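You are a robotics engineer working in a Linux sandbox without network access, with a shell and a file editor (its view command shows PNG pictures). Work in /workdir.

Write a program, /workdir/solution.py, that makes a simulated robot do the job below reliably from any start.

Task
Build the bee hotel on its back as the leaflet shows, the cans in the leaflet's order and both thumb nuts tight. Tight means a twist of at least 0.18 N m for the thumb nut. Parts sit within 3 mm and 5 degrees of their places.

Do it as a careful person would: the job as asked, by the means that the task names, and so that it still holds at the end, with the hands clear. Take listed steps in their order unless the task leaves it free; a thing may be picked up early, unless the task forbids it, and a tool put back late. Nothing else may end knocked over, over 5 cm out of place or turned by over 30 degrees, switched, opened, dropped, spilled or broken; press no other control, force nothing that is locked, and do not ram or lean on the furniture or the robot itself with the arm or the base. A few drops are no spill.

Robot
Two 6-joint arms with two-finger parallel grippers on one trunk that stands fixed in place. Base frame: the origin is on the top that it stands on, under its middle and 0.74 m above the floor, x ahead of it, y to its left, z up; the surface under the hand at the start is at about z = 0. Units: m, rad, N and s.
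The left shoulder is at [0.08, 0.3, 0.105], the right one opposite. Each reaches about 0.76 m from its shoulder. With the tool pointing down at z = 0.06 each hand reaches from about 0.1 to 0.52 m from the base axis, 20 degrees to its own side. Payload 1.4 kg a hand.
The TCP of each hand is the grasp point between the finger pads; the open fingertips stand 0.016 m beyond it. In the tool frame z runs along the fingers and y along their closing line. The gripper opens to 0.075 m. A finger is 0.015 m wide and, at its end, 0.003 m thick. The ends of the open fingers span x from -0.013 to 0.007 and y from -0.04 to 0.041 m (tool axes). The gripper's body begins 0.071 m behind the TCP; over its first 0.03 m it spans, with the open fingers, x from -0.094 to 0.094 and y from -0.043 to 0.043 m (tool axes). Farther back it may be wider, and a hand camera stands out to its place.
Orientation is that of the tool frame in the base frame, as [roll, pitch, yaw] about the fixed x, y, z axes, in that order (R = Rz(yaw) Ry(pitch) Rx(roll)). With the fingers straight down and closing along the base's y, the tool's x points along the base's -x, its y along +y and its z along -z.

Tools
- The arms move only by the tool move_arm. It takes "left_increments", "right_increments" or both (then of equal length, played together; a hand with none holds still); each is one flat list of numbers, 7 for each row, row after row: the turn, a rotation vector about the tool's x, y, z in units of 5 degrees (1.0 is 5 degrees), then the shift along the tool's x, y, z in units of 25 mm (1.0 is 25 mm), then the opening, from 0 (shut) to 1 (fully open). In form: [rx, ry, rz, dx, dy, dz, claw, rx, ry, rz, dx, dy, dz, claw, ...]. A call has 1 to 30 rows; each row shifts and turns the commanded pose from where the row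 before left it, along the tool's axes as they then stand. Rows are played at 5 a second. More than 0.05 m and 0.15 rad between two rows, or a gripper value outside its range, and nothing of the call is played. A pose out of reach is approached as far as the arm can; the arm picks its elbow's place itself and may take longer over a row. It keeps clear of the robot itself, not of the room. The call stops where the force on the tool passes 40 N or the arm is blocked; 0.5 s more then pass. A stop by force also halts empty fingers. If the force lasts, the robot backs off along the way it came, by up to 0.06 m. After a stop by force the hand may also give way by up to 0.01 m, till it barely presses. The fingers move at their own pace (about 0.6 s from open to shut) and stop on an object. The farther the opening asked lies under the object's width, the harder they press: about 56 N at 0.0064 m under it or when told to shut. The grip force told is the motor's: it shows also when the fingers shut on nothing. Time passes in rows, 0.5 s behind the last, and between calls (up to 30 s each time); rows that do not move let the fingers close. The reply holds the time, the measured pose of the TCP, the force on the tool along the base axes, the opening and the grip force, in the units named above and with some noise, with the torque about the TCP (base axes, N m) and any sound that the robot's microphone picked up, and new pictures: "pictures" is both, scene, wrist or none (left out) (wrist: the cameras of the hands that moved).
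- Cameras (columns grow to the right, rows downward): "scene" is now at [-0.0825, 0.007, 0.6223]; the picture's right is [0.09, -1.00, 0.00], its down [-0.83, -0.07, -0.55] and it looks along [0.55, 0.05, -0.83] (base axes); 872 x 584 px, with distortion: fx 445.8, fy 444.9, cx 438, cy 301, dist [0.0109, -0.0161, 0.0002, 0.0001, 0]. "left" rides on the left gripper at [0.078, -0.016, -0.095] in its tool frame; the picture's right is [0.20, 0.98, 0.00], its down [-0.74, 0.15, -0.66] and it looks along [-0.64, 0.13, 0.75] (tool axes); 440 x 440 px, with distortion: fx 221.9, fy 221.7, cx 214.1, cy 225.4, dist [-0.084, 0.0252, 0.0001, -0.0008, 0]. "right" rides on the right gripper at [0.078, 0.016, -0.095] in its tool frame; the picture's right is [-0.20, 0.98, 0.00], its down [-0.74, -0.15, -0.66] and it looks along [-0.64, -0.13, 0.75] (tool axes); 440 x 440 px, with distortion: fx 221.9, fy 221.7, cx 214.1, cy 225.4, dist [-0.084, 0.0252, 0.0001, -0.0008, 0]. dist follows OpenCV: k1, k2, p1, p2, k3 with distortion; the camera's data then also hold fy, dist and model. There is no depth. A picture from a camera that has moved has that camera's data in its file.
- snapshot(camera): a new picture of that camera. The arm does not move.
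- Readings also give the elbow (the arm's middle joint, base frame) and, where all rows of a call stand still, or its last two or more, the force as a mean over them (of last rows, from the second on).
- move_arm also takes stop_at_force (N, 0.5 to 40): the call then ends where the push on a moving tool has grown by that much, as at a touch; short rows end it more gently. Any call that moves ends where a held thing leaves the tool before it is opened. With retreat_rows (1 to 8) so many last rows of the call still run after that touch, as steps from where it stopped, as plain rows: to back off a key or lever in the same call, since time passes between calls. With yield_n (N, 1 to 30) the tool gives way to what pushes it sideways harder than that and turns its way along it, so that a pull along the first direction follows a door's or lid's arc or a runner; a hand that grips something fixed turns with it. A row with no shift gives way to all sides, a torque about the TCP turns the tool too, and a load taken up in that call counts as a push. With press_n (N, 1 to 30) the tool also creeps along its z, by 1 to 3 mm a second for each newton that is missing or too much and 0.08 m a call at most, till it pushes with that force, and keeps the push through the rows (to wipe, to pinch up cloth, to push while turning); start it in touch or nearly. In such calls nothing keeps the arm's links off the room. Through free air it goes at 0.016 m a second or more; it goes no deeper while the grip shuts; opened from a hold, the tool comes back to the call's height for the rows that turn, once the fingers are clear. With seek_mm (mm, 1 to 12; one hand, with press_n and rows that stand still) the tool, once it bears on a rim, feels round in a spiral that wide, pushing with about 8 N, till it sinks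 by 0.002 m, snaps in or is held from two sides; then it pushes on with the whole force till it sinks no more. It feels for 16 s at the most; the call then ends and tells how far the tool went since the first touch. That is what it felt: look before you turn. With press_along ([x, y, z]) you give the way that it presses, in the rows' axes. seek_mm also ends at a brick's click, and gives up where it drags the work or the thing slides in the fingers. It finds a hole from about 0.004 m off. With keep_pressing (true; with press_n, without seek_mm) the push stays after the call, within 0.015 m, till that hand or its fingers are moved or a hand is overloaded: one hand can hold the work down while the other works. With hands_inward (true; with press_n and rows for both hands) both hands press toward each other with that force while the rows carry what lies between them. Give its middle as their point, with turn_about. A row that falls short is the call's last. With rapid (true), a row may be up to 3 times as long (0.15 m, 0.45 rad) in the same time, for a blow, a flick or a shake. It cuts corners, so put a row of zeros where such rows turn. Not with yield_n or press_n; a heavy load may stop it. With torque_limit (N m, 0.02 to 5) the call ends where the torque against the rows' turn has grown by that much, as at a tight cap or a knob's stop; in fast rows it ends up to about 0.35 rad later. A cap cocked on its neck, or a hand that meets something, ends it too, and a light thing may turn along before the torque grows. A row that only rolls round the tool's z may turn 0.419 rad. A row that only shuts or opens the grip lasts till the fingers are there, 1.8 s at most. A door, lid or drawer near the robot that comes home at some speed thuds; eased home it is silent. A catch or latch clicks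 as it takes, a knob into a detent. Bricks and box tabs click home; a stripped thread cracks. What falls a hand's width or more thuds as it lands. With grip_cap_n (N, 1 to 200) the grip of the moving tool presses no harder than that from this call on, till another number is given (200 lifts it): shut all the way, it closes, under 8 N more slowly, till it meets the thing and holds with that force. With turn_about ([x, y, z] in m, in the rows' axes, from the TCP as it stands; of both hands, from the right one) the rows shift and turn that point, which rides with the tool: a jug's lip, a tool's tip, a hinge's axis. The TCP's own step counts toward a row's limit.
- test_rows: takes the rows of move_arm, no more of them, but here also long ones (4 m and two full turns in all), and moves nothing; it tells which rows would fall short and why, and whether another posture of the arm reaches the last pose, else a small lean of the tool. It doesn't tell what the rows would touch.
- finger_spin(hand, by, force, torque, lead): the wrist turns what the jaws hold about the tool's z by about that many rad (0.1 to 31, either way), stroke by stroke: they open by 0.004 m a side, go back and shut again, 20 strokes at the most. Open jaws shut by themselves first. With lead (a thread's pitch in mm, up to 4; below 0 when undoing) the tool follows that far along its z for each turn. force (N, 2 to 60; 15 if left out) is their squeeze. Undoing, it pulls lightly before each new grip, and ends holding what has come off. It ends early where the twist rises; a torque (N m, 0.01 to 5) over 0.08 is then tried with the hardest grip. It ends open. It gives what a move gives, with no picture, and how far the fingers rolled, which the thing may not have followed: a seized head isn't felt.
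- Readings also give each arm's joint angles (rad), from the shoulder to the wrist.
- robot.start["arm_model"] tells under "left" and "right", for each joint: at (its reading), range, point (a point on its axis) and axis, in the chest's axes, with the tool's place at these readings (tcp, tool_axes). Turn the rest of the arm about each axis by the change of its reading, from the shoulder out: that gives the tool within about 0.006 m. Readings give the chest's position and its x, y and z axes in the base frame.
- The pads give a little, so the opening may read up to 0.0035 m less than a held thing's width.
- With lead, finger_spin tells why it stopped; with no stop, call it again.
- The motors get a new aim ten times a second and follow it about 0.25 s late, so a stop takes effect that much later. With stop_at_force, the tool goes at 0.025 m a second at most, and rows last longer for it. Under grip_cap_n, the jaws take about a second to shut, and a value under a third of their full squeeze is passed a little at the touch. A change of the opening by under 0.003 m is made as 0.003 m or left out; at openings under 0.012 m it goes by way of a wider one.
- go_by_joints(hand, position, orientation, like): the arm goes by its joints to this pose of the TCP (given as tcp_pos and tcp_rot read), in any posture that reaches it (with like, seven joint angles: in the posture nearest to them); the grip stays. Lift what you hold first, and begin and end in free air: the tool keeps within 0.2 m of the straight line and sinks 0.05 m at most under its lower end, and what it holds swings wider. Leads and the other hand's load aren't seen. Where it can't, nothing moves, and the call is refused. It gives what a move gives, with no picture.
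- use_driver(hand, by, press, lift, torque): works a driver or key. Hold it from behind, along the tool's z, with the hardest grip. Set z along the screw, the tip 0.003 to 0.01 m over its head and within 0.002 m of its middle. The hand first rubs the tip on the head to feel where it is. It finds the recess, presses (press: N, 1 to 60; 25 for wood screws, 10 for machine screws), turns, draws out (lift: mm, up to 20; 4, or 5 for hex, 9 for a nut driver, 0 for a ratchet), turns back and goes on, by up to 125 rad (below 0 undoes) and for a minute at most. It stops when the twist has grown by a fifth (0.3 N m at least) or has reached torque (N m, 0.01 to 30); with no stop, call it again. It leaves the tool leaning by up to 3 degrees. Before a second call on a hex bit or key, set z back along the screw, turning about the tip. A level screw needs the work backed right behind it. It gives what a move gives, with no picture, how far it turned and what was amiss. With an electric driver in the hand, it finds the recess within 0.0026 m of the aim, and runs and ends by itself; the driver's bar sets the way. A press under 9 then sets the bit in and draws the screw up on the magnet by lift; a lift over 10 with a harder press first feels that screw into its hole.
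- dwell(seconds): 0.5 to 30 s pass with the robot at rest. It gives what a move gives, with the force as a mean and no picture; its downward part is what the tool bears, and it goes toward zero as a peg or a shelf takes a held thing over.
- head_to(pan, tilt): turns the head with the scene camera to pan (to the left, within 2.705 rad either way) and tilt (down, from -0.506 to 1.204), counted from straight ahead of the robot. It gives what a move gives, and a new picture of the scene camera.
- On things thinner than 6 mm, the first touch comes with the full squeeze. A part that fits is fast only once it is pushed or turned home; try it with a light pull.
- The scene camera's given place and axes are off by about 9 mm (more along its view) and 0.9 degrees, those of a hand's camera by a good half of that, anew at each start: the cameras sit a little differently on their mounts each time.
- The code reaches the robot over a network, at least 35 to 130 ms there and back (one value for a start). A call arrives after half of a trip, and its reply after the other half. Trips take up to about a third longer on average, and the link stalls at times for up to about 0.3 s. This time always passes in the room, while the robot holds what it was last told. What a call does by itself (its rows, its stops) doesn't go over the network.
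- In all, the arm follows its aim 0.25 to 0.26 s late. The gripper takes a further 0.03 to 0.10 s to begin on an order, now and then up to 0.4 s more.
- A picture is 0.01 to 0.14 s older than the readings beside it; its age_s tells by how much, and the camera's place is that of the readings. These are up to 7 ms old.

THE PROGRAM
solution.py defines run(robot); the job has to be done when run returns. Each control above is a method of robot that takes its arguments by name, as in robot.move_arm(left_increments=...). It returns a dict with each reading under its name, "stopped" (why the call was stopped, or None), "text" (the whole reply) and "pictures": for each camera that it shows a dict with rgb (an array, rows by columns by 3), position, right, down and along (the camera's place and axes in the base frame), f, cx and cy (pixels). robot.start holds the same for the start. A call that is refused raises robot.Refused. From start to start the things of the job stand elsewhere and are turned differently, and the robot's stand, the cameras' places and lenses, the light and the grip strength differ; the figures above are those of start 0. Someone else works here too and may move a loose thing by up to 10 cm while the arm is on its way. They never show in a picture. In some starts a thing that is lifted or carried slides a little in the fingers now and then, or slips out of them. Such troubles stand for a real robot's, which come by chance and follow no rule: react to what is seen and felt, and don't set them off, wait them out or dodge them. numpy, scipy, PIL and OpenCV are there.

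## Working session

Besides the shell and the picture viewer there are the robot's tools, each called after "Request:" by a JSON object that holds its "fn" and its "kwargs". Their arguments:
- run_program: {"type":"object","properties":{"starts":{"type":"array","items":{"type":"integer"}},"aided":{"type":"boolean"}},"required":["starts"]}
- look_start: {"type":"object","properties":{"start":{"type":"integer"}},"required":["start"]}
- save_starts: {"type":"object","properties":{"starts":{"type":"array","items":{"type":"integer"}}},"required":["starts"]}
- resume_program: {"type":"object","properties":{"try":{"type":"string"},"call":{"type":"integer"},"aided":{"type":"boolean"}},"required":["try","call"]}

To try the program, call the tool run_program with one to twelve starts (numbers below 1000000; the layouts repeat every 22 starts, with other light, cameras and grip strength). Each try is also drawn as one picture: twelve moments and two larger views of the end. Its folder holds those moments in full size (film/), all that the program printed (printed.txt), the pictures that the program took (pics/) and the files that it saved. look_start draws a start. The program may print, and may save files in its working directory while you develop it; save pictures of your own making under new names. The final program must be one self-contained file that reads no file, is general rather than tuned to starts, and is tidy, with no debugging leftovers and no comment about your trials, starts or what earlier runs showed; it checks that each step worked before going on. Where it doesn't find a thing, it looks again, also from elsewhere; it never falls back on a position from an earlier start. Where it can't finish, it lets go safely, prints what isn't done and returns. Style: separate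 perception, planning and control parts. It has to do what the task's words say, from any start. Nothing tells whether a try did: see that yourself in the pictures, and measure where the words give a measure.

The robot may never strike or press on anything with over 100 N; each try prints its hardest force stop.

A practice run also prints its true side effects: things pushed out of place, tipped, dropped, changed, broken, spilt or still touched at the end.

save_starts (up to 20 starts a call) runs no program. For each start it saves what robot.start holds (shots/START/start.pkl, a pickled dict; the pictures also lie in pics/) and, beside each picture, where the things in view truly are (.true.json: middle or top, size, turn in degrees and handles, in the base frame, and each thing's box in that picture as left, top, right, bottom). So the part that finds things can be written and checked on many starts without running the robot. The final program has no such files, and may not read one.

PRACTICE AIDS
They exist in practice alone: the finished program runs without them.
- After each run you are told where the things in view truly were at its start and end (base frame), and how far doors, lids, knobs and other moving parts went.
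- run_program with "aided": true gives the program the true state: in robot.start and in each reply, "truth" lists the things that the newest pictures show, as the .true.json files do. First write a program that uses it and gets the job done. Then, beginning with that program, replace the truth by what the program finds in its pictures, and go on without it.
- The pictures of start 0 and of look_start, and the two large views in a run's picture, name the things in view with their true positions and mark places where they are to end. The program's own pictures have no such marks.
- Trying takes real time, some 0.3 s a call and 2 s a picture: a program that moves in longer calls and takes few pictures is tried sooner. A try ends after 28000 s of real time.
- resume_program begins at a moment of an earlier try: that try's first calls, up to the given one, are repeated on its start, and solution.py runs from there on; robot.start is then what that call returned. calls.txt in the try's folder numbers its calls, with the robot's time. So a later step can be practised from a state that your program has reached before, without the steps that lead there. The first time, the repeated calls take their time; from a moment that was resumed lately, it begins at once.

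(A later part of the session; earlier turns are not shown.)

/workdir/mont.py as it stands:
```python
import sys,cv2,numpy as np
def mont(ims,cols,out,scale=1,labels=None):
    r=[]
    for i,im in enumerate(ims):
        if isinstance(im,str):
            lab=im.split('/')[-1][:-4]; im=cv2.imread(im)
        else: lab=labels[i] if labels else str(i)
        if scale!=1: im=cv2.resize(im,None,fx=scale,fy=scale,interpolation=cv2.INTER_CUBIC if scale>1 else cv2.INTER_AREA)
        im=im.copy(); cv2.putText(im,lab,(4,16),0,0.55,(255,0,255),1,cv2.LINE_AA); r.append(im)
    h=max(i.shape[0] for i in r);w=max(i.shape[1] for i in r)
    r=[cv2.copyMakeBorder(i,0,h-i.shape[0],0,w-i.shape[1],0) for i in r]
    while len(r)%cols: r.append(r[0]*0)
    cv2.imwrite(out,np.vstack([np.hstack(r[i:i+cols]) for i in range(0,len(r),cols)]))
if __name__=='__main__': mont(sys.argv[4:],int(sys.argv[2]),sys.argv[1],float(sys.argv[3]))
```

```bash
cd /workdir && cat src/j_job.py; cat lg.py; cat ed.py; cat crop.py
```

```text
# ======================================================================================
# Control: looking, picking and placing
# ======================================================================================

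class Hands:
    """The skills from which the job is put together."""

    def __init__(self, robot):
        self.world = World(robot.start)
        note("world", self.world)  #dev
        self.link = Link(robot, self.world)
        self.planner = Planner(self.world)
        self.arms = {hand: Arm(self.link, hand, robot.start) for hand in HANDS}
        self.dice = np.random.default_rng(0)

    def holder(self):
        return next((hand for hand in HANDS if self.world.tools[hand].held), None)

    def check(self, hand, reply):
        """Raises a setback if the held part has gone, or the hand has met something."""
        tool = self.world.tools[hand]
        if tool.held and tool.opening < 0.7 * tool.held.kind.width - 1:
            raise Setback(f"the {tool.held.kind.name} has slipped out")
        if reply["stopped"]:
            raise Setback(f"the {hand} hand was stopped: {reply['stopped']}")

    def go(self, hand, goal, opening=None):
        self.check(hand, self.arms[hand].travel(self.planner.route(Room(self.world), hand, goal), opening))

    def park(self, hand):
        goal = self.planner.parked(hand)
        if np.abs(goal - self.world.tools[hand].joints()).max() > 0.1:
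            self.go(hand, goal)

    def make_way(self, hand):
        self.park(HANDS[1 - HANDS.index(hand)])

    def rise(self, hand, height):
        """Lifts the hand straight up, leaning it only where the arm is too short."""
        arm, pivot = self.arms[hand], self.planner.lowest_point(hand)
        start = arm.tool.pose()
        steps = np.linspace(0, height, 2 + int(height / 10))[1:]
        path = [self.planner.reachable(hand, shifted(start, step * UP), pivot) for step in steps]
        return arm.follow([joints for joints in path if joints is not None] or [arm.tool.joints()])

    def approach(self, hand, pose, opening=None):
        self.make_way(hand)
        goal = self.planner.reachable(hand, pose, self.planner.lowest_point(hand))
        if goal is None:
            raise Setback(f"the {hand} hand cannot get there")
        if opening is not None and abs(opening - self.arms[hand].opening) > 1:
            self.arms[hand].set_fingers(opening)
        self.go(hand, goal)

    def look(self, hand, things=(), leeways=(1,)):
        """Takes a picture with a hand. Gives, for each of the things, whether it is where it is believed."""
        view = self.link.picture(hand)
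        things = list(dict.fromkeys(things))
        self.world.see_all(view, things)
        return [self.world.see(view, thing, leeways) for thing in things]

    def glance(self):
        """Checks the table with the head camera, and finds what has been moved."""
        view = self.link.picture("scene")
        for thing in self.world.see_all(view):
            if thing.kind is not LEAFLET:
                self.world.find_again(view, thing, 130)

    def look_for(self, hand, thing):
        """Searches round the place where a thing has been, with the hand's camera and then with the head's."""
        if not any(self.world.find_again(self.link.picture(camera), thing, 130) for camera in (hand, "scene")):
            self.park(hand)
            self.world.find_again(self.link.picture("scene"), thing, 200)
        raise Setback(f"the {thing.kind.name} has moved")

    def pick(self, hand, part, grip):
        arm, kind, world = self.arms[hand], part.kind, self.world
        tips = np.array([(0, -kind.width / 2, 10), (0, kind.width / 2, 10)])
        spare = (approach_opening(kind) - kind.width) / 2

        def above(height):
            return shifted(part.pose() @ grip, height * UP)

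        def look():
            seen = self.look(hand, [part.root(), part], (1, 3))
            note("pick", kind.name, hand, seen, part.pose(), "pitch", (math.pi - lean_of(grip)) / DEG)  #dev
            if not any(seen):
                self.look_for(hand, part.root())

        self.approach(hand, above(kind.depth + 25), approach_opening(kind))
        look()
        if self.planner.costs(Room(world), hand, above(2.5)[None], approach_opening(kind) - 2, 8)[0] == np.inf:
            raise Setback(f"there is no room round the {kind.name}")
        arm.settle(above(kind.depth + 6), tips, 0.3 * spare)
        look()
        self.check(hand, arm.line(above(4)))
        arm.settle(above(0), tips, 1.2, 3)
        if arm.miss(above(0), tips)[1] > 0.35 * kind.depth:
            raise Setback(f"the fingers do not get down beside the {kind.name}")
        arm.set_fingers(0)
        note("width", arm.tool.opening)  #dev
        if not -4 < arm.tool.opening - kind.width < 2:
            arm.set_fingers(approach_opening(kind))
            raise Setback(f"the fingers have missed the {kind.name}")
        sunk = part.sunk()
        world.grasp(hand, part)
        self.check(hand, self.rise(hand, sunk + 14))
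        seen = self.look(hand, [part], (1, 3))
        note("held", seen, inverse(part.local))  #dev


class Placing:
    """Brings the part that a hand holds into a seat."""

    def __init__(self, hands, hand, seat):
        self.hands, self.world, self.hand, self.seat = hands, hands.world, hand, seat
        self.arm = hands.arms[hand]
        self.part, room = self.arm.tool.held, Room(self.world)
        self.kind = self.part.kind
        self.twist = hands.planner.turn_at(room, hand, seat)[0]
        self.clear = max(room.headroom(self.kind, seat.pose(), 6), seat.depth)
        self.anchors = [seat.owner.root(), seat.owner] if seat.owner else []
        self.offset = np.eye(4)

    def above(self, height):
        """The tool's pose that holds the part so high over its seat."""
        return shifted(self.seat.pose() @ self.offset @ self.twist @ inverse(self.part.local), height * UP)

    def heights(self):
        """Of the corners of the part's foot, over its seat."""
        return apply(inverse(self.seat.pose()) @ self.part.pose(), self.kind.foot)[:, 2]

    def aim(self, height, tolerance, tries=3):
        return self.arm.settle(self.above(height), apply(self.part.local, self.kind.foot), tolerance, tries)

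    def step_to(self, height):
        self.hands.check(self.hand, self.arm.nudge(self.above(height), free=False))

    def look(self):
        self.world.belief.loosen(self.part.span, 0.004 * self.part.leeway())
        *seen, _ = self.hands.look(self.hand, [*self.anchors, self.part], (1, 3))
        if False in seen and True not in seen:
            self.hands.rise(self.hand, max(5, self.clear + 15 - self.heights().min()))
            self.hands.look_for(self.hand, self.anchors[0])

    def arrive(self):
        note("place", self.kind.name, self.seat.pose(), "clear", self.clear)  #dev
        self.hands.approach(self.hand, self.above(self.clear + 16))
        self.look()
        if self.hands.planner.turn_at(Room(self.world), self.hand, self.seat)[1] == np.inf:
            raise Setback(f"the {self.kind.name} does not go in with this grip")
        self.aim(self.clear + 10, 1.5, 4)
        if self.clear > self.seat.depth + 4 and not self.arm.touching:
            self.look()
            self.hands.check(self.hand, self.arm.line(self.above(self.seat.depth + 10)))

    def line_up(self):
        """Holds the part just over the rim."""
        for _ in range(2):
            self.look()
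            if self.aim(self.seat.depth + 3.5, 0.3 + 0.35 * self.kind.lead_in):
                break

    def lower(self):
        """Goes down in steps for as long as the part slides in; gives whether it has got home."""
        height = self.seat.depth
        for step in (4.5, 6.5, 11, 12, 12, 12):
            if self.arm.touching or height == 0:
                break
            height = max(0.0, height - step)
            self.step_to(height)
            if self.kind.period and step < 5:
                self.look()
            note("  enter", self.arm.miss(self.above(0), apply(self.part.local, self.kind.foot))[0], self.heights().max() - height)  #dev
            if self.heights().max() > height + 3.5:
                break
        return self.heights().max() < min(6.0, max(self.seat.depth - 3, 6.0))

    def back_out(self):
        """Lifts the part off whatever stopped it, and learns from the height at which that was."""
        heights, rim = self.heights(), self.seat.depth
        note("  blocked", heights.min() - rim, heights.max() - rim)  #dev
        if self.arm.touching and 1 < heights.min() - rim < 9:
            self.world.touch(self.part, self.seat.owner, self.kind.foot[heights.argmin()], self.seat.local[2, 3] + rim)
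        self.hands.rise(self.hand, max(4, rim + 8 - self.heights().min()))
        self.arm.touching = False

    def insert(self):
        for attempt in range(12):
            scatter = self.hands.dice.normal(size=3) * self.kind.lead_in * min(0.2 * attempt, 0.8)
            self.offset = level_pose(*scatter[:2], 0, scatter[2] / 100)
            self.line_up()
            if self.lower():
                return
            self.back_out()
        raise Setback(f"the {self.kind.name} does not go in")

    def let_go(self):
        """Sets the part down till the seat bears it, and takes the hand away."""
        for push in (2, 4.5, 7):
            if not self.arm.touching:
                self.step_to(-push)
        note("  down", self.heights().min(), self.heights().max())  #dev
        self.arm.nudge(shifted(self.arm.tool.pose(), 0.3 * UP), free=False)
        self.arm.set_fingers(release_opening(self.kind))
        self.world.release(self.hand, self.seat.owner)
        if not self.seat.owner:
            self.world.settle(self.part)
        self.hands.check(self.hand, self.hands.rise(self.hand, self.kind.depth + 18))

    def verify(self):
        seat, part = self.seat, self.part
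        seen = self.hands.look(self.hand, [*self.anchors, part], (1, 3))
        note("placed", seen, twist_between(seat.pose() @ self.twist, part.pose()) / np.r_[DEG, DEG, DEG, 1, 1, 1])  #dev
        if seat.owner:
            offsets = apply(part.local, self.kind.foot) - apply(seat.local @ self.twist, self.kind.foot)
            if np.abs(offsets).max() > (3.0 if self.kind.period else 5.0):
                raise Setback(f"the {self.kind.name} does not sit right")
            self.world.settle(part, seat.local @ self.twist)
            seat.part, part.fitted = part, True

    def run(self):
        self.arrive()
        self.insert()
        self.let_go()
        self.verify()


# ======================================================================================
# The job
# ======================================================================================

class Job:
    def __init__(self, robot):
        self.hands = Hands(robot)
        self.world, self.link, self.planner = self.hands.world, self.hands.link, self.hands.planner
        self.first_views = self.world.take(robot.start)
        self.colours = None

    def study(self, view, merit):
        """Refines the known things from a view, and adds the ones that it shows for the first time."""
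        world = self.world
        if view.camera != "scene":
            world.see_fingers(view)
        world.see_all(view)
        world.discover(view, merit)
        if view.camera == "scene" and world.one(LEAFLET) and not self.colours:
            self.colours = world.can_order(view)

    def visit(self, hand, point, roll=0.0):
        """Studies a place with a hand's camera, if that hand can get there."""
        goal = self.planner.viewpoint(Room(self.world), hand, np.asarray(point, float), roll)
        if goal is not None:
            self.hands.make_way(hand)
            self.hands.go(hand, goal)
            self.study(self.link.picture(hand), 0.05)
        return goal is not None

    def look_round(self):
        """Goes over the table with the hands' cameras for as long as something is missing."""
        for reach, headings in ((370, (0, 30, 60)), (250, (-40, 10, 55, 95))):
            for hand, side in zip(HANDS, (1, -1)):
                for heading in np.array(headings) * side * DEG:
                    point = self.world.tools[hand].linkage.base + (reach * math.cos(heading), reach * math.sin(heading), 40)
                    if self.world.missing() and self.visit(hand, point):
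                        self.study(self.link.picture("scene"), 0.0)

    def survey(self):
        world = self.world
        for hand in HANDS:
            world.see_fingers(self.first_views[hand])
        world.discover(self.first_views["scene"], 0.15)
        for hand in HANDS:
            self.hands.park(hand)
        for pan, merit in ((0.45, 0.1), (-0.45, 0.1), (0.15, 0.0)):
            self.study(self.link.turn_head(pan, 1.0), merit)
        for hand in HANDS[::-1]:
            for roll in (0.0, -0.9, 0.9):
                self.visit(hand, apply(world.one(FRAME).pose(), (-20, 0, 40)), roll)
        self.look_round()
        note("survey", self.colours, [kind.name for kind in world.missing()])  #dev

    def recover(self):
        """Gets the hands clear after a setback."""
        for hand in HANDS:
            if self.world.tools[hand].pose()[2, 3] < 125:
                self.hands.rise(hand, 35)

    def fill(self, kind, seats):
        """Brings a part to each seat."""
        hands, setbacks = self.hands, 0
        while open_seats := [seat for seat in seats if not seat.part]:
            try:
                if not hands.holder():
                    note("checkpoint", self)  #dev
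                    hands.glance()
                    move = self.planner.next_move([part for part in self.world.all_of(kind) if not part.fitted], open_seats)
                    note("plan", kind.name, move.hand, move.cost, "direct" if move.seat.owner else "relay")  #dev
                    hands.pick(move.hand, move.part, move.grip)
                seat = move.seat
                if self.planner.turn_at(Room(self.world), move.hand, seat)[1] == np.inf:
                    seat = self.planner.stop_for(move.hand, open_seats[0])
                Placing(hands, move.hand, seat).run()
            except Setback as setback:
                print(f"Trying again: {setback}.")
                note("SETBACK", str(setback))  #dev
                setbacks += 1
                if setbacks > 3 + len(seats):
                    raise Stuck(str(setback))
                self.recover()

    def in_frame(self, x, y, rim):
        return Seat(self.world.one(FRAME), level_pose(x, y, FLOOR), rim - FLOOR)

    def steps(self):
        block = self.world.one(BLOCK)
        return [(DIVIDER, [self.in_frame(x, 0, WALL) for x in SLOTS]),
                (BLOCK, [self.in_frame(*BLOCK_SPOT, WALL)]),
                (CANE, [Seat(block, level_pose(*hole, BLOCK.height - BLOCK_HOLE_DEPTH), BLOCK_HOLE_DEPTH) for hole in BLOCK_HOLES]),
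                *((CANS[colour], [self.in_frame(*spot, WALL)]) for colour, spot in zip(self.colours, CAN_SPOTS)),
                (CORK, [self.in_frame(*hole, SHELF) for hole in CORK_HOLES]),
                (LOG, [self.in_frame(*LOG_HOLE, SHELF)]),
                (ROOF, [Seat(self.world.one(FRAME), level_pose(STUDS[0][0], 0, WALL), STUD_TOP - WALL)])]
"python3 lg.py run [from to] [-v]: compact log"
import sys,re
run=sys.argv[1]; a=[x for x in sys.argv[2:] if not x.startswith('-')]; lo,hi=(int(a[0]),int(a[1])) if a else (0,1e9); pat=a[2] if len(a)>2 else None
out=[]
for l in open(f'/workdir/runs/{run}/log.txt'):
    try: n=int(l.split()[0])
    except: continue
    if not lo<=n<=hi: continue
    t=l[12:].strip()
    if '-s' in sys.argv:
        if re.match('plan |SETBACK|blocked|down|placed|survey|refused|call|nut',t):
            t=re.sub(r'\s+',' ',t).replace('[ ','[')
            if t.startswith('plan') : out.append('\n%d '%n+t[5:])
            elif t.startswith(('blocked','down')): out.append(t[0].upper()+'/'.join('%.1f'%float(x) for x in t.split()[1:]))
            elif t.startswith('placed'): out.append(re.sub(r'(\.\d)\d',r'\1',t[7:].replace('True','T').replace('False','F').replace('None','N').replace(', ','')))
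            elif t.startswith('call head') : pass
            else: out.append(t[:200])
    elif '-v' in sys.argv or not re.match('see |mv |sightings|fingers|checkpoint|route',t) or (pat and re.search(pat,t)): out.append('\n%d %s'%(n,re.sub(r'\s+',' ',t)[:170]))
print(' '.join(out))
def sub(f,a,b,n=1):
    f='/workdir/src/'+f if '/' not in f else f
    s=open(f).read(); assert s.count(a)==n,(f,a[:60],s.count(a)); open(f,'w').write(s.replace(a,b))
def between(f,a,b,new):
    "replace from the start of a up to the start of b (None: the end)"
    f='/workdir/src/'+f if '/' not in f else f
    s=open(f).read(); assert s.count(a)==1,(f,a,s.count(a)); i=s.index(a); j=len(s) if b is None else s.index(b,i+1); open(f,'w').write(s[:i]+new+s[j:])
"python3 crop.py cols x0 y0 x1 y1 scale files..."
import sys,cv2; from mont import mont
c,x0,y0,x1,y1=map(int,sys.argv[1:6]); fs=sys.argv[7:]
mont([cv2.imread(f)[y0:y1,x0:x1] for f in fs],c,'/workdir/tmp/a.png',float(sys.argv[6]),[f.split('/')[1][4:]+' '+f.split('/')[-1][:-4] for f in fs])
```

```bash
cd /workdir && python3 lg.py 015_start6 -s | cut -c1-420; python3 lg.py 015_start1 -s | cut -c1-420 | tail -12; python3 lg.py 015_start7 -s | cut -c1-500 | tail -12
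```

```text
survey ['blue', 'yellow', 'red'] [] 
24 divider left 0.75 direct D1.1/1.6 [TT] [-0. -0.2 -0.1 -0.5 0.5 0.6] 
50 divider left 1.38 direct D1.3/1.4 [TT] [0.0 0.2 -0.1 0.6 0.0 0.5] 
78 block left 0.93 direct D0.5/0.6 [TT] [-0.2 -0.2 -0.2 -1.0 -0.2 0.2] 
106 cane left 1.31 direct D1.2/1.2 [TTT] [0.4 0.0 0.0 0.2 0.7 0.5] 
134 cane left 1.34 direct D0.4/0.4 [TTT] [-0.1 -0.0 -0.0 -0.2 -0.2 0.0] 
162 cane left 1.09 direct D0.5/0.5 [TTT] [0.1 -0.1 -0.0 0.0 -0.0 0.2 ] 
189 cane left 1.00 direct D0.4/0.4 [TTT] [-0.0 -0.1 0.0 -0. -0.6 0.1] 
215 cane left 0.87 direct D-0.1/-0.1 [TTT] [0.1 -0.0 -0.0 0.0 0.2 -0.0] 
242 cane left 0.86 direct D0.0/0.0 [TTT] [0.1 -0.0 -0. 0.4 0.1 0.1] 
269 cane left 0.86 direct D2.2/2.2 [TTT] [-0.2 0.0 0.1 0.3 0.4 2.1] 
294 cane left 1.09 direct D2.1/2.1 [TTT] [-0.3 0.3 0.1 0.7 0.1 2.5 ] 
320 blue can left 3.19 direct D0.4/0.4 [TT] [0.5 -0.0 0.1 1.0 0.3 -0.8] 
348 yellow can left 4.92 direct D-0.4/-0.4 [TT] [0.0 0.1 0.2 -0.2 -0.0 -0.8 ] 
376 red can left 5.42 direct D0.4/0.4 [TT] [-0.0 0.0 0.0 0.5 -1.0 -0.7] 
405 cork left 0.59 direct B-15.7/-15.7 B-15.8/-15.8 B-15.6/-15.6 B0.5/0.5 B0.2/0.2 B-15.2/-15.2 B-15.3/-15.3 B-15.6/-15.6 B0.1/0.1 B0.4/0.4 B0.5/0.5 B0.4/0.4 SETBACK the cork does not go in B-15.8/-15.8 B-15.6/-15.6 B-15.6/-15.6 B0.2/0.2 B0.3/0.3 B-15.5/-15.5 B-15.9/-15.9 B0.6/0.6 B-15.5/-15.5 B0.3/0.3 B0.6/0.6 B-15.6/-15.6 SETBACK the cork does not go in B-15.5/-15.5 B-15.7/-15.7 B-15.8/-15.8 B-15.7/-15.7 B0.4/0.4 B
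432 cane right 1.33 direct B0.7/0.7 B0.1/0.1 D-0.6/-0.6 [TTT] [-0.4 0.3 0.4 -0.1 0.2 0.4] 
477 cane right 1.31 direct D-0.8/-0.8 [TTT] [-0.0 -0.3 -0.0 0.2 0.9 -0.0] 
505 cane right 1.33 direct D-0.5/-0.5 [TTT] [-0. -0.0 0.0 0.2 0.3 0.5] 
532 cane right 0.86 direct D-0.5/-0.5 [TTT] [-0.2 0.1 0.0 -0.1 0.4 0.4] 
559 cane right 0.96 direct D-0.1/-0.1 [TTT] [-0.2 0.0 -0.0 0.8 0.2 0.6] 
588 cane right 1.32 direct D0.4/0.4 [TTT] [-0.0 -0.0 0.0 0.3 0.3 0.7] 
614 cane right 1.32 direct D0.3/0.3 [TTT] [-0.0 0.0 0.0 0.1 0.2 0.5 ] 
642 blue can left 2.74 direct D-0.3/-0.3 [TT] [0.0 0.6 -0.0 -2.3 -0.8 -0.3] 
672 yellow can left 4.37 direct D0.8/0.8 [TT] [0.4 -0.1 -0.0 0.2 -0.2 -0.4] 
701 red can right 5.85 direct D-0.5/-0.5 [TT] [-0.2 -0.0 0.0 -0.6 -1.2 -0.4] 
733 cork right 1.20 direct B-15.8/-15.8 B-15.9/-15.9 B-15.2/-15.2 B0.8/0.8 B0.9/0.9 B0.2/0.2 B-0.2/-0.2 B-15.4/-15.4 B-15.7/-15.7 B-16.4/-16.4 B-16.1/-16.1 B-16.3/-16.3 SETBACK the cork does not go in B-15.8/-15.8 B-15.8/-15.8 B-16.2/-16.2 B-0.3/-0.3 B-16.1/-16.1 B-0.1/-0.1 B0.0/0.0 B0.1/0.1 B-15.9/-15.9 B0.2/0.2 B0.6/0.6 B0.1/0.1 SETBACK the cork does not go in B-16.2/-16.2 B-16.1/-16.1 B-16.1/-16.1 B0.3/0.3 B-15.8/
1039 cork right 0.64 direct B-16.3/-16.3 B-15.9/-15.9 B-16.1/-16.1 B-0.3/-0.3 B-15.5/-15.5 B-15.9/-15.9 B-15.9/-15.9 B0.1/0.1 B-16.0/-16.0 B-16.0/-16.0 B-0.3/-0.3 B0.4/0.4 SETBACK the cork does not go in B-16.1/-16.1 B-16.1/-16.1 B-16.0/-16.0 B-16.2/-16.2 B-16.3/-16.3 B-15.9/-15.9 B-0.2/-0.2 B-15.8/-15.8 B-0.3/-0.3 B-16.3/-16.3 B-16.3/-16.3 B-0.2/-0.2 SETBACK the cork does not go in
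243 cane left 1.09 direct D0.0/0.0 [TTT] [0.0 0.0 -0.0 0.0 0.0 -0.0] 
270 cane left 0.86 direct B0.4/0.4 D0.6/0.6 [TTT] [0.2 -0.1 -0.0 -0.5 0.1 0.5 ] 
305 cane left 0.75 direct D-0.3/-0.3 [TTT] [0.2 -0.0 0.0 0.1 0.2 -0.3] 
332 cane left 1.09 direct D0.4/0.4 [TTT] [0.5 -0.3 0.0 -0.2 -0.1 0.2] 
359 cane left 0.71 direct D2.9/2.9 [TTT] [0.2 -0.5 -0.0 -0.6 0.3 2.6 ] 
386 blue can left 2.94 direct D0.1/0.1 [TT] [0. -0.2 0.0 -0.4 -0.3 -0.1] 
413 yellow can left 4.38 direct D-0.1/-0.1 [TT] [-0.0 0.2 0.1 -0.9 -0.2 -0.8] 
441 red can left 3.19 direct call move_arm {'left_increments': 3} {'left hand out of reach, approached as far as the arm can': "row 3 (row 3: the arm would meet the robot's body; short by 0.007 m and 0.0 rad)"} [-0.2, -0.2, 0.5]  refused it found no way there; nothing moved call move_arm {'left_increments': 1} {'left hand out of reach, approached as far as the arm can': "row 1 (row 1: the arm would meet the robot's body; short by 0.012 m and 0.0 rad)"} [0.6, 0.6, 1.1] [0 refused it found no way 
452 red can left 3.19 direct call move_arm {'left_increments': 3} {'left hand out of reach, approached as far as the arm can': "row 3 (row 3: the arm would meet the robot's body; short by 0.007 m and 0.0 rad)"} [-0.1, 0.0, 0.6] [ refused it found no way there; nothing moved call move_arm {'left_increments': 1} {'left hand out of reach, approached as far as the arm can': "row 1 (row 1: the arm would meet the robot's body; short by 0.015 m and 0.0 rad)"} [-0.3, 0.6, 1.1] [ refused it found no way 
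463 red can left 3.19 direct call move_arm {'left_increments': 3} {'left hand out of reach, approached as far as the arm can': "row 3 (row 3: the arm would meet the robot's body; short by 0.007 m and 0.0 rad)"} [-0.1, 0.0, 0.3] [ refused it found no way there; nothing moved call move_arm {'left_increments': 1} {'left hand out of reach, approached as far as the arm can': "row 1 (row 1: the arm would meet the robot's body; short by 0.015 m and 0.017 rad)"} [0.3, -0.7, -0.3 refused it found no way 
474 red can left 3.19 direct call move_arm {'left_increments': 3} {'left hand out of reach, approached as far as the arm can': "row 2 (row 2: the arm would meet the robot's body; short by 0.003 m and 0.0 rad)"} [0.1, -0.1, 1.2] [ refused it found no way there; nothing moved call move_arm {'left_increments': 1} {'left hand out of reach, approached as far as the arm can': "row 1 (row 1: the arm would meet the robot's body; short by 0.017 m and 0.0 rad)"} [-0.5, -1.1, -0.2] refused it found no way 
484 red can left 3.19 direct call move_arm {'left_increments': 3} {'left hand out of reach, approached as far as the arm can': "row 3 (row 3: the arm would meet the robot's body; short by 0.007 m and 0.0 rad)"} [0.7, -0.1, 1.2] [ refused it found no way there; nothing moved call move_arm {'left_increments': 1} {'left hand out of reach, approached as far as the arm can': "row 1 (row 1: the arm would meet the robot's body; short by 0.015 m and 0.0 rad)"} [-0.5, -0.3, 1.0]  refused it found no way 
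```

```bash
cd /workdir && ls runs/015_start6 | head -20; ls runs/015_start6/film; ls tmp | head -50; ls shots | head -30; ls shots/0 shots/0/pics; cat shots/0/pics/*scene.true.json | head -c 1500
```

```text
all.py
calls.txt
cp
film
film.png
log.txt
ov
pics
printed.txt
record.pkl
solution.py
00_0s.png
01_30s.png
02_69s.png
03_117s.png
04_167s.png
05_245s.png
06_330s.png
07_445s.png
08_487s.png
09_599s.png
10_699s.png
11_817s.png
a.png
all.py
b.png
col.pkl
cp
e1.py
e2.py
e3.py
fingers.pkl
frameviews.pkl
held.pkl
kin.pkl
leaf.png
log.txt
m0.png
m1.png
m2.png
m3.png
m4.png
m5.png
mounts.pkl
multi.pkl
nudges.pkl
ov
posed.pkl
scenecam.pkl
tab.png
0
1
10
11
12
13
14
15
16
17
18
19
2
20
21
3
4
5
6
7
8
9
shots/0:
pics
start.pkl

shots/0/pics:
000_left.json
000_left.png
000_left.true.json
000_right.json
000_right.png
000_right.true.json
000_scene.json
000_scene.png
000_scene.true.json
{"time_s": 0.0, "things": [{"name": "bee hotel frame", "centre": [0.332, 0.076, 0.039], "size": [0.194, 0.253, 0.077], "yaw": -87.0, "tilt": 0, "foot_top_z": [0.0, 0.077], "box": [341, 232, 477, 381]}, {"name": "divider board", "centre": [0.389, 0.34, 0.031], "size": [0.178, 0.008, 0.045], "yaw": -90.0, "tilt": 0, "foot_top_z": [0.008, 0.053], "box": [208, 248, 319, 275]}, {"name": "divider board", "centre": [0.441, 0.341, 0.031], "size": [0.178, 0.008, 0.045], "yaw": -90.0, "tilt": 0, "foot_top_z": [0.008, 0.053], "box": [220, 226, 325, 252]}, {"name": "cane block", "centre": [0.31, 0.295, 0.031], "size": [0.168, 0.056, 0.062], "yaw": -90.0, "tilt": 0, "foot_top_z": [0.0, 0.062], "box": [213, 272, 337, 329]}, {"name": "bamboo cane", "centre": [0.191, -0.091, 0.042], "size": [0.016, 0.016, 0.072], "yaw": -89.0, "tilt": 0, "foot_top_z": [0.006, 0.078], "box": [513, 369, 531, 395]}, {"name": "bamboo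 cane", "centre": [0.233, -0.09, 0.042], "size": [0.016, 0.016, 0.072], "yaw": -89.0, "tilt": 0, "foot_top_z": [0.006, 0.078], "box": [512, 342, 529, 369]}, {"name": "bamboo cane", "centre": [0.192, -0.135, 0.042], "size": [0.016, 0.016, 0.072], "yaw": -89.0, "tilt": 0, "foot_top_z": [0.006, 0.078], "box": [544, 371, 563, 397]}, {"name": "bamboo cane", "centre": [0.234, -0.134, 0.042], "size": [0.016, 0.016, 0.072], "yaw": -89.0, "tilt": 0, "foot_top_z": [0.006, 0.078], "box": [541, 344, 561, 370]}, {"name": "bamboo cane", "centre": [0.193, -0.179, 0.042], "size": [0.016, 0.016, 0.07
```

View /workdir/runs/015_start6/film.png

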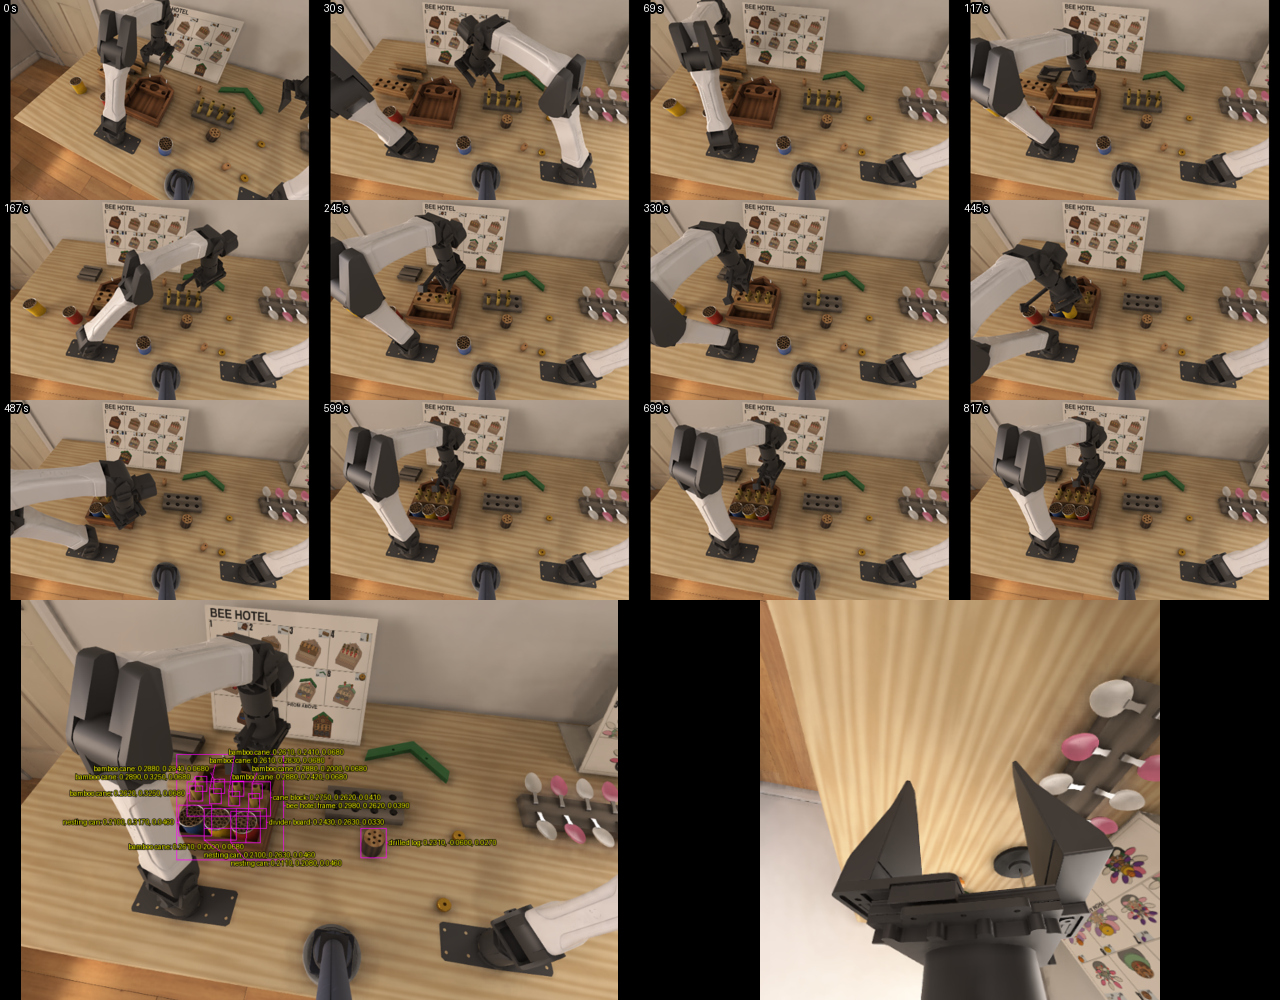

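View /workdir/tmp/leaf.png

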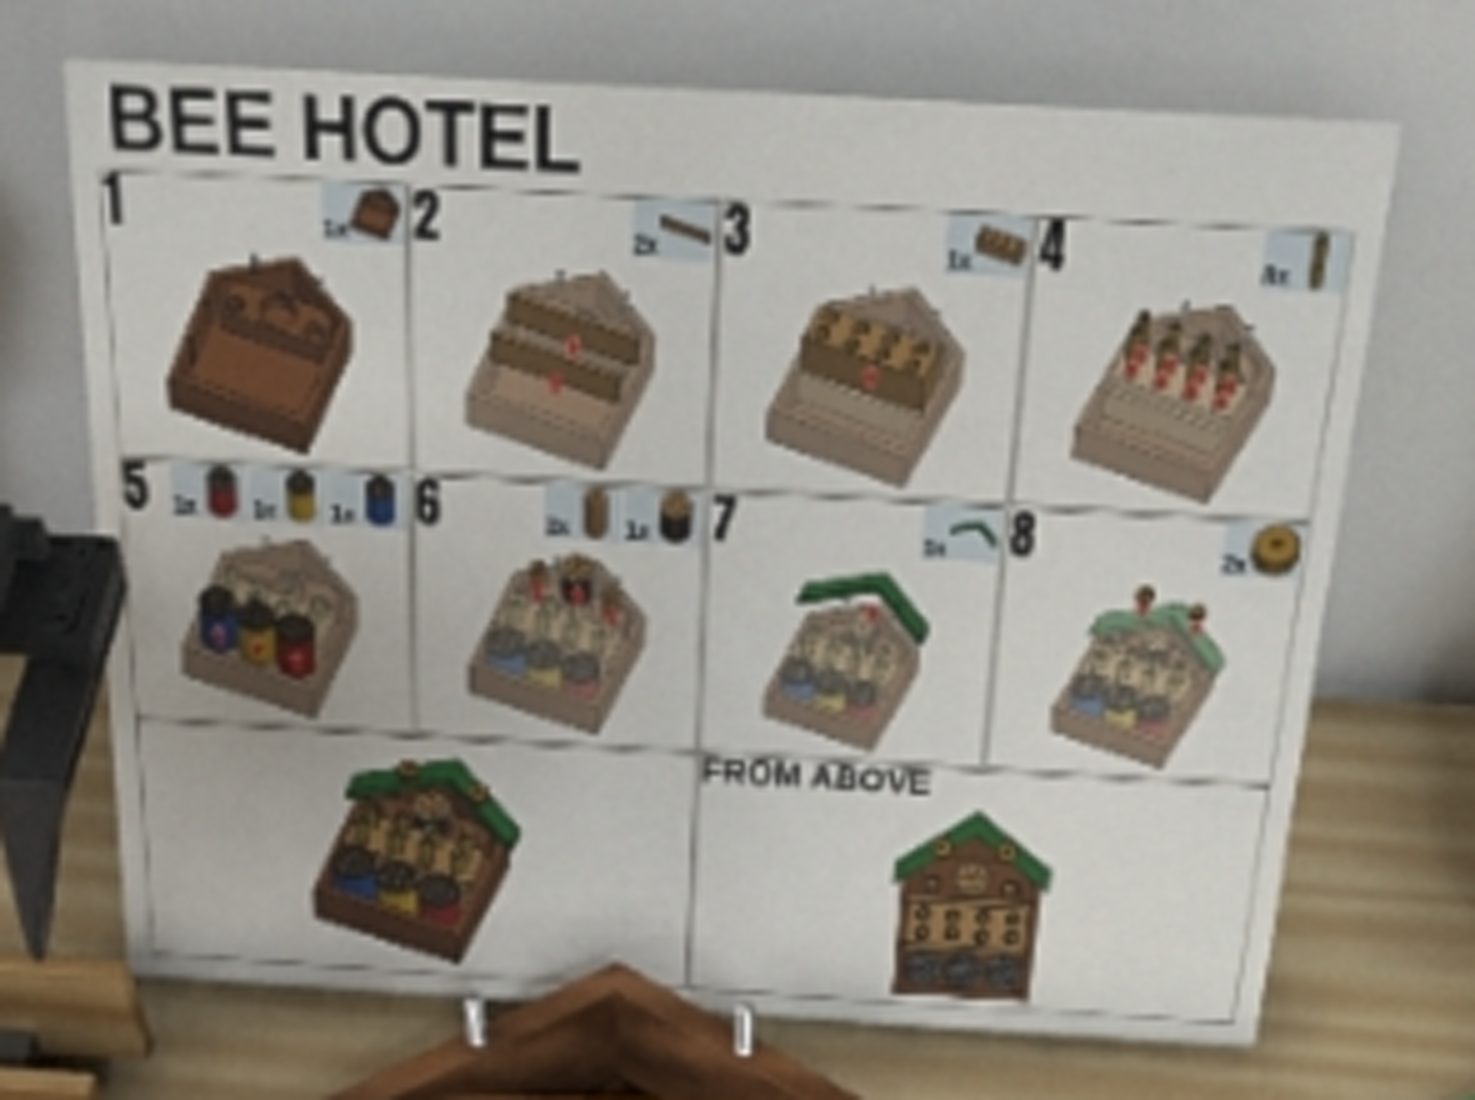

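```bash
cd /workdir && ls runs/015_start6/pics | head -40 | tr '\n' ' '; python3 lg.py 015_start6 0 24 | cut -c1-200 | tail -30; python3 lg.py 015_start6 405 440 "mv" | cut -c1-200
```

```text
000_left.json 000_left.png 000_right.json 000_right.png 000_scene.json 000_scene.png 004_scene.json 004_scene.png 005_scene.json 005_scene.png 006_scene.json 006_scene.png 007_scene.json 007_scene.png 008_scene.json 008_scene.png 009_scene.json 009_scene.png 013_right.json 013_right.png 015_right.json 015_right.png 018_right.json 018_right.png 024_left.json 024_left.png 026_left.json 026_left.png 029_left.json 029_left.png 030_scene.json 030_scene.png 034_left.json 034_left.png 036_left.json 036_left.png 042_left.json 042_left.png 044_left.json 044_left.png 
0 adopt frame (283.1 264.9 0.0 y0.9 l0.0) merit 0.40 
0 adopt leaflet (535.5 196.1 0.0 y1.8 l0.0) merit 0.30 
0 adopt rack (328.9 -41.7 0.0 y-177.1 l0.0) merit 0.52 
0 adopt roof (512.7 -147.3 0.0 y-11.7 l0.0) merit 0.42 
0 adopt yellow can (185.6 606.3 0.0 y-0.0 l0.0) merit 0.49 
0 adopt blue can (93.1 94.3 0.0 y-0.0 l0.0) merit 0.43 
0 adopt log (225.3 -62.0 0.0 y0.0 l0.0) merit 0.31 
0 adopt thumb nut (281.0 -254.4 0.0 y0.0 l0.0) merit 0.52 
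0 adopt thumb nut (120.6 -211.2 0.0 y0.0 l0.0) merit 0.32 
0 adopt cork (436.3 60.6 0.0 y-0.0 l0.0) merit 0.41 
3 call head_to {'pan': 0.45, 'tilt': 1.0} {} 
4 adopt block (326.3 488.9 0.0 y175.1 l0.0) merit 0.39 
4 adopt stand (453.7 467.6 0.0 y-3.3 l0.0) merit 0.29 
4 adopt red can (182.0 422.8 0.0 y0.0 l0.0) merit 0.22 
4 order {'red': np.float64(91.0), 'yellow': np.float64(106.0), 'blue': np.float64(122.0)} 
5 call head_to {'pan': -0.45, 'tilt': 1.0} {} 
6 adopt cork (132.0 -135.6 0.0 y-0.0 l0.0) merit 0.43 
7 call head_to {'pan': 0.15, 'tilt': 1.0} {} 
23 survey ['blue', 'yellow', 'red'] [] 
24 plan divider left 0.75 direct

405 plan cork left 0.59 direct 
407 mv l d [ 23.96 65.56 -76.39 1.78 -11.55 83.03] err [ 0.03 -0.08 0.2 0.08 0.03 0.1 ] bias [-0.01 -0.04 -0.01 -0.01 -0. -0.02] F [-0.1, 1.2, -1.3] 
408 pick cork left [True] (132.0 -133.9 -0.0 y-0.0 l0.1) pitch 6.00 
409 mv l d [ 0.01 -1.04 5.97 -4.98 0.2 0.1 ] err [ 0.14 -0.22 0.11 -0.15 -0.08 -0.06] bias [ 0. -0.06 -0. -0.02 -0.01 -0.03] F [1.1, -4.1, 0.9] 
409 settle 0.45 -1.02 
410 pick cork left [True] (132.1 -133.9 -0.0 y-0.0 l0.1) pitch 6.00 
411 mv l d [ 0.05 -0.43 3.42 -3.23 -0.05 -0.11] err [-0.04 0.09 0.15 0.04 0. -0.02] bias [ 0. -0.06 -0. -0.02 -0.01 -0.03] F [0.9, -2.7, 0.5] 
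412 mv l d [ 0.07 0.19 1.1 -0.9 0.01 -0.03] err [ 0.03 0.06 -0.07 0.18 0.04 -0.08] bias [ 0. -0.05 -0.01 -0.01 -0.01 -0.03] F [0.4, -0.3, 1.3] 
412 settle 0.54 0.07 
413 width 19.50 
414 mv l d [-0.06 0.17 -3.51 3.41 0.07 -0.02] err [ 0.17 0.21 -0.44 0.3 0.05 -0.13] bias [ 0. -0.05 -0.01 -0.01 -0.01 -0.03] F [-0.4, 1.0, -0.3] 
415 held [True] (-0.2 0.6 50.7 y104.9 l173.8) 
415 place cork (333.4 211.3 9.4 y0.5 l0.1) clear 32.70 
416 mv l d [-62.81 -36.88 44.05 -6.38 0.3 -2.41] err [-0.23 0.21 -0.28 0.27 -0.15 0.05] bias [ 0. -0.05 -0.01 -0.01 -0.01 -0.03] F [1.5, -0.5, 1.0] 
418 mv l d [-0.21 0.27 1.17 -1.36 -0.37 0.15] err [-0. -0.04 0.04 0.02 0.14 0.07] bias [ 0. -0.05 -0.01 -0.01 0. -0.02] F [-0.6, -0.5, 0.8] 
418 settle 0.58 -0.04 
420 mv l d [-0.04 0.19 1.27 -1.39 0.55 0.03] err [-0.03 0.18 -0.18 0.18 -0.08 0.15] bias [ 0. -0.03 -0.02 0.01 -0. -0.01] F [0.2, 0.2, -0.1] 
420 settle 0.63 0.06 
421 mv l d [-0.01 0.38 1.43 -1.61 -0.38 0.17] err [-0. 0.1 -0.21 0.08 0.26 0.06] bias [ 0. -0.03 -0.02 0.01 -0. -0.01] F [0.6, -0.2, 0.3] 
421 enter 1.10 -0.42 
422 mv l d [-0. 0.3 1.05 -1.38 0.5 0.06] err [-0.2 -0.07 -0.12 0.15 -0.26 -0.03] bias [ 0. -0.03 -0.02 0.01 -0. -0.01] F [-1.0, 0.7, 0.9] 
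422 enter 1.02 -0.85 
423 mv l d [ 0.02 0.36 1.93 -2.33 -0.5 -0.07] err [ 0.06 0.38 1.07 -1.28 -0.16 0.03] bias [ 0. -0.03 -0.02 0.01 -0. -0.01] F [0.0, 0.6, 9.1] 
423 enter 0.74 6.34 
423 blocked -15.66 -15.66 
424 mv l d [-0.05 -0.76 -4.73 5.45 0.07 -0.02] err [-0.09 0. 0.1 0.02 0.07 0.06] bias [ 0. -0.03 -0.02 0.01 -0. -0.01] F [-1.1, 0.8, -1.3] 
426 mv l d [-0.35 0.29 1.04 -0.97 -0.08 0.43] err [ 0.02 0.13 -0.07 0.09 -0.05 0.01] bias [ 0. -0.02 -0.02 0.02 -0.01 -0.01] F [0.0, -0.5, 0.7] 
426 settle 0.50 0.26 
427 mv l d [ 0.09 0.33 1.53 -1.71 -0.06 0.01] err [ 0.01 -0.12 0.04 -0.15 0.1 0.04] bias [ 0. -0.02 -0.02 0.02 -0.01 -0.01] F [-0.1, -0.5, 0.3] 
427 enter 0.73 -0.36 
428 mv l d [ 0.1 0.08 1.3 -1.62 0.28 0.04] err [ 0.02 0.06 0.16 -0.13 0.09 0.13] bias [ 0. -0.02 -0.02 0.02 -0.01 -0.01] F [2.0, -0.7, 0.9] 
428 enter 0.29 0.95 
429 mv l d [ 0.12 0.49 2.21 -2.61 0.14 0.14] err [-0. 0.35 1.06 -1.26 0.12 0.01] bias [ 0. -0.02 -0.02 0.02 -0.01 -0.01] F [0.0, -0.2, 8.3] 
429 enter 0.30 6.23 
429 blocked -15.77 -15.77 
430 mv l d [-0.05 -0.78 -4.75 5.47 0.05 -0.05] err [ 0.15 -0.01 0.3 -0.11 0.21 0.09] bias [ 0. -0.02 -0.02 0.02 -0.01 -0.01] F [0.5, -0.6, -1.0] 
432 mv l d [-0.19 0.62 0.84 -1.05 0.3 -0.41] err [-0.04 0.28 -0.1 0.18 -0.03 0.14] bias [-0. 0. -0.03 0.03 -0.01 0. ] F [-0.1, -1.1, 0.7] 
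432 settle 0.62 0.86 
433 mv l d [-0.05 0.48 1.5 -1.62 -0.15 0.23] err [-0.06 0.02 -0.03 -0.16 0.28 0.04] bias [-0. 0. -0.03 0.03 -0.01 0. ] F [-0.3, 0.4, 0.4] 
433 enter 1.15 0.01 
434 mv l d [-0.05 0.22 1.23 -1.62 0.37 0.05] err [-0.01 0.02 0.07 -0.21 0.2 0.03] bias [-0. 0. -0.03 0.03 -0.01 0. ] F [0.4, -0.5, 2.0] 
434 enter 0.82 0.43 
435 mv l d [-0.01 0.44 2.12 -2.69 0.19 0.04] err [-0.03 0.3 1.13 -1.54 0.3 -0.04] bias [-0. 0. -0.03 0.03 -0.01 0. ] F [0.5, -0.5, 8.9] 
435 enter 0.93 6.41 
435 blocked -15.59 -15.59 
436 mv l d [-0.04 -0.78 -4.71 5.43 0.07 -0.05] err [ 0. 0.13 0.27 -0.04 0.21 -0.01] bias [-0. 0. -0.03 0.03 -0.01 0. ] F [0.8, 0.4, -1.3] 
438 mv l d [ 0.61 -0.14 1.71 -1.26 0.57 0.57] err [ 0.2 -0.06 0.12 0.05 0.14 0.22] bias [ 0.01 -0. -0.02 0.03 0. 0.02] F [2.1, -0.3, 1.0] 
438 settle 1.15 0.12 
439 mv l d [ 0.2 -0.07 0.12 0.16 0.12 0.22] err [-0.17 0.01 -0.11 -0.34 -0.06 0.07] bias [-0. -0. -0.03 -0.01 -0. 0.02] F [0.7, 0.2, 1.0] 
439 settle 2.43 -0.29 
440 mv l d [-0.47 0.02 -0.17 -0.44 -0.19 0.07] err [-0.05 -0.11 0.4 -0.18 0.02 -0.01] bias [-0. -0.01 0.04 -0.02 0. 0.02] F [-2.1, -0.4, -0.3] 
440 settle 1.26 1.65
```

```bash
cd /workdir && python3 - <<'E'
import cv2,numpy as np
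from mont import mont
fs=['runs/015_start6/pics/%s.png'%n for n in ('013_right','015_right','018_right','024_left','026_left','029_left')]
ims=[(255*(cv2.imread(f)/255.)**.6).astype(np.uint8) for f in fs]
mont(ims,3,'tmp/a.png',1.2,[f[-13:] for f in fs])
E
```

```text
(no output)
```

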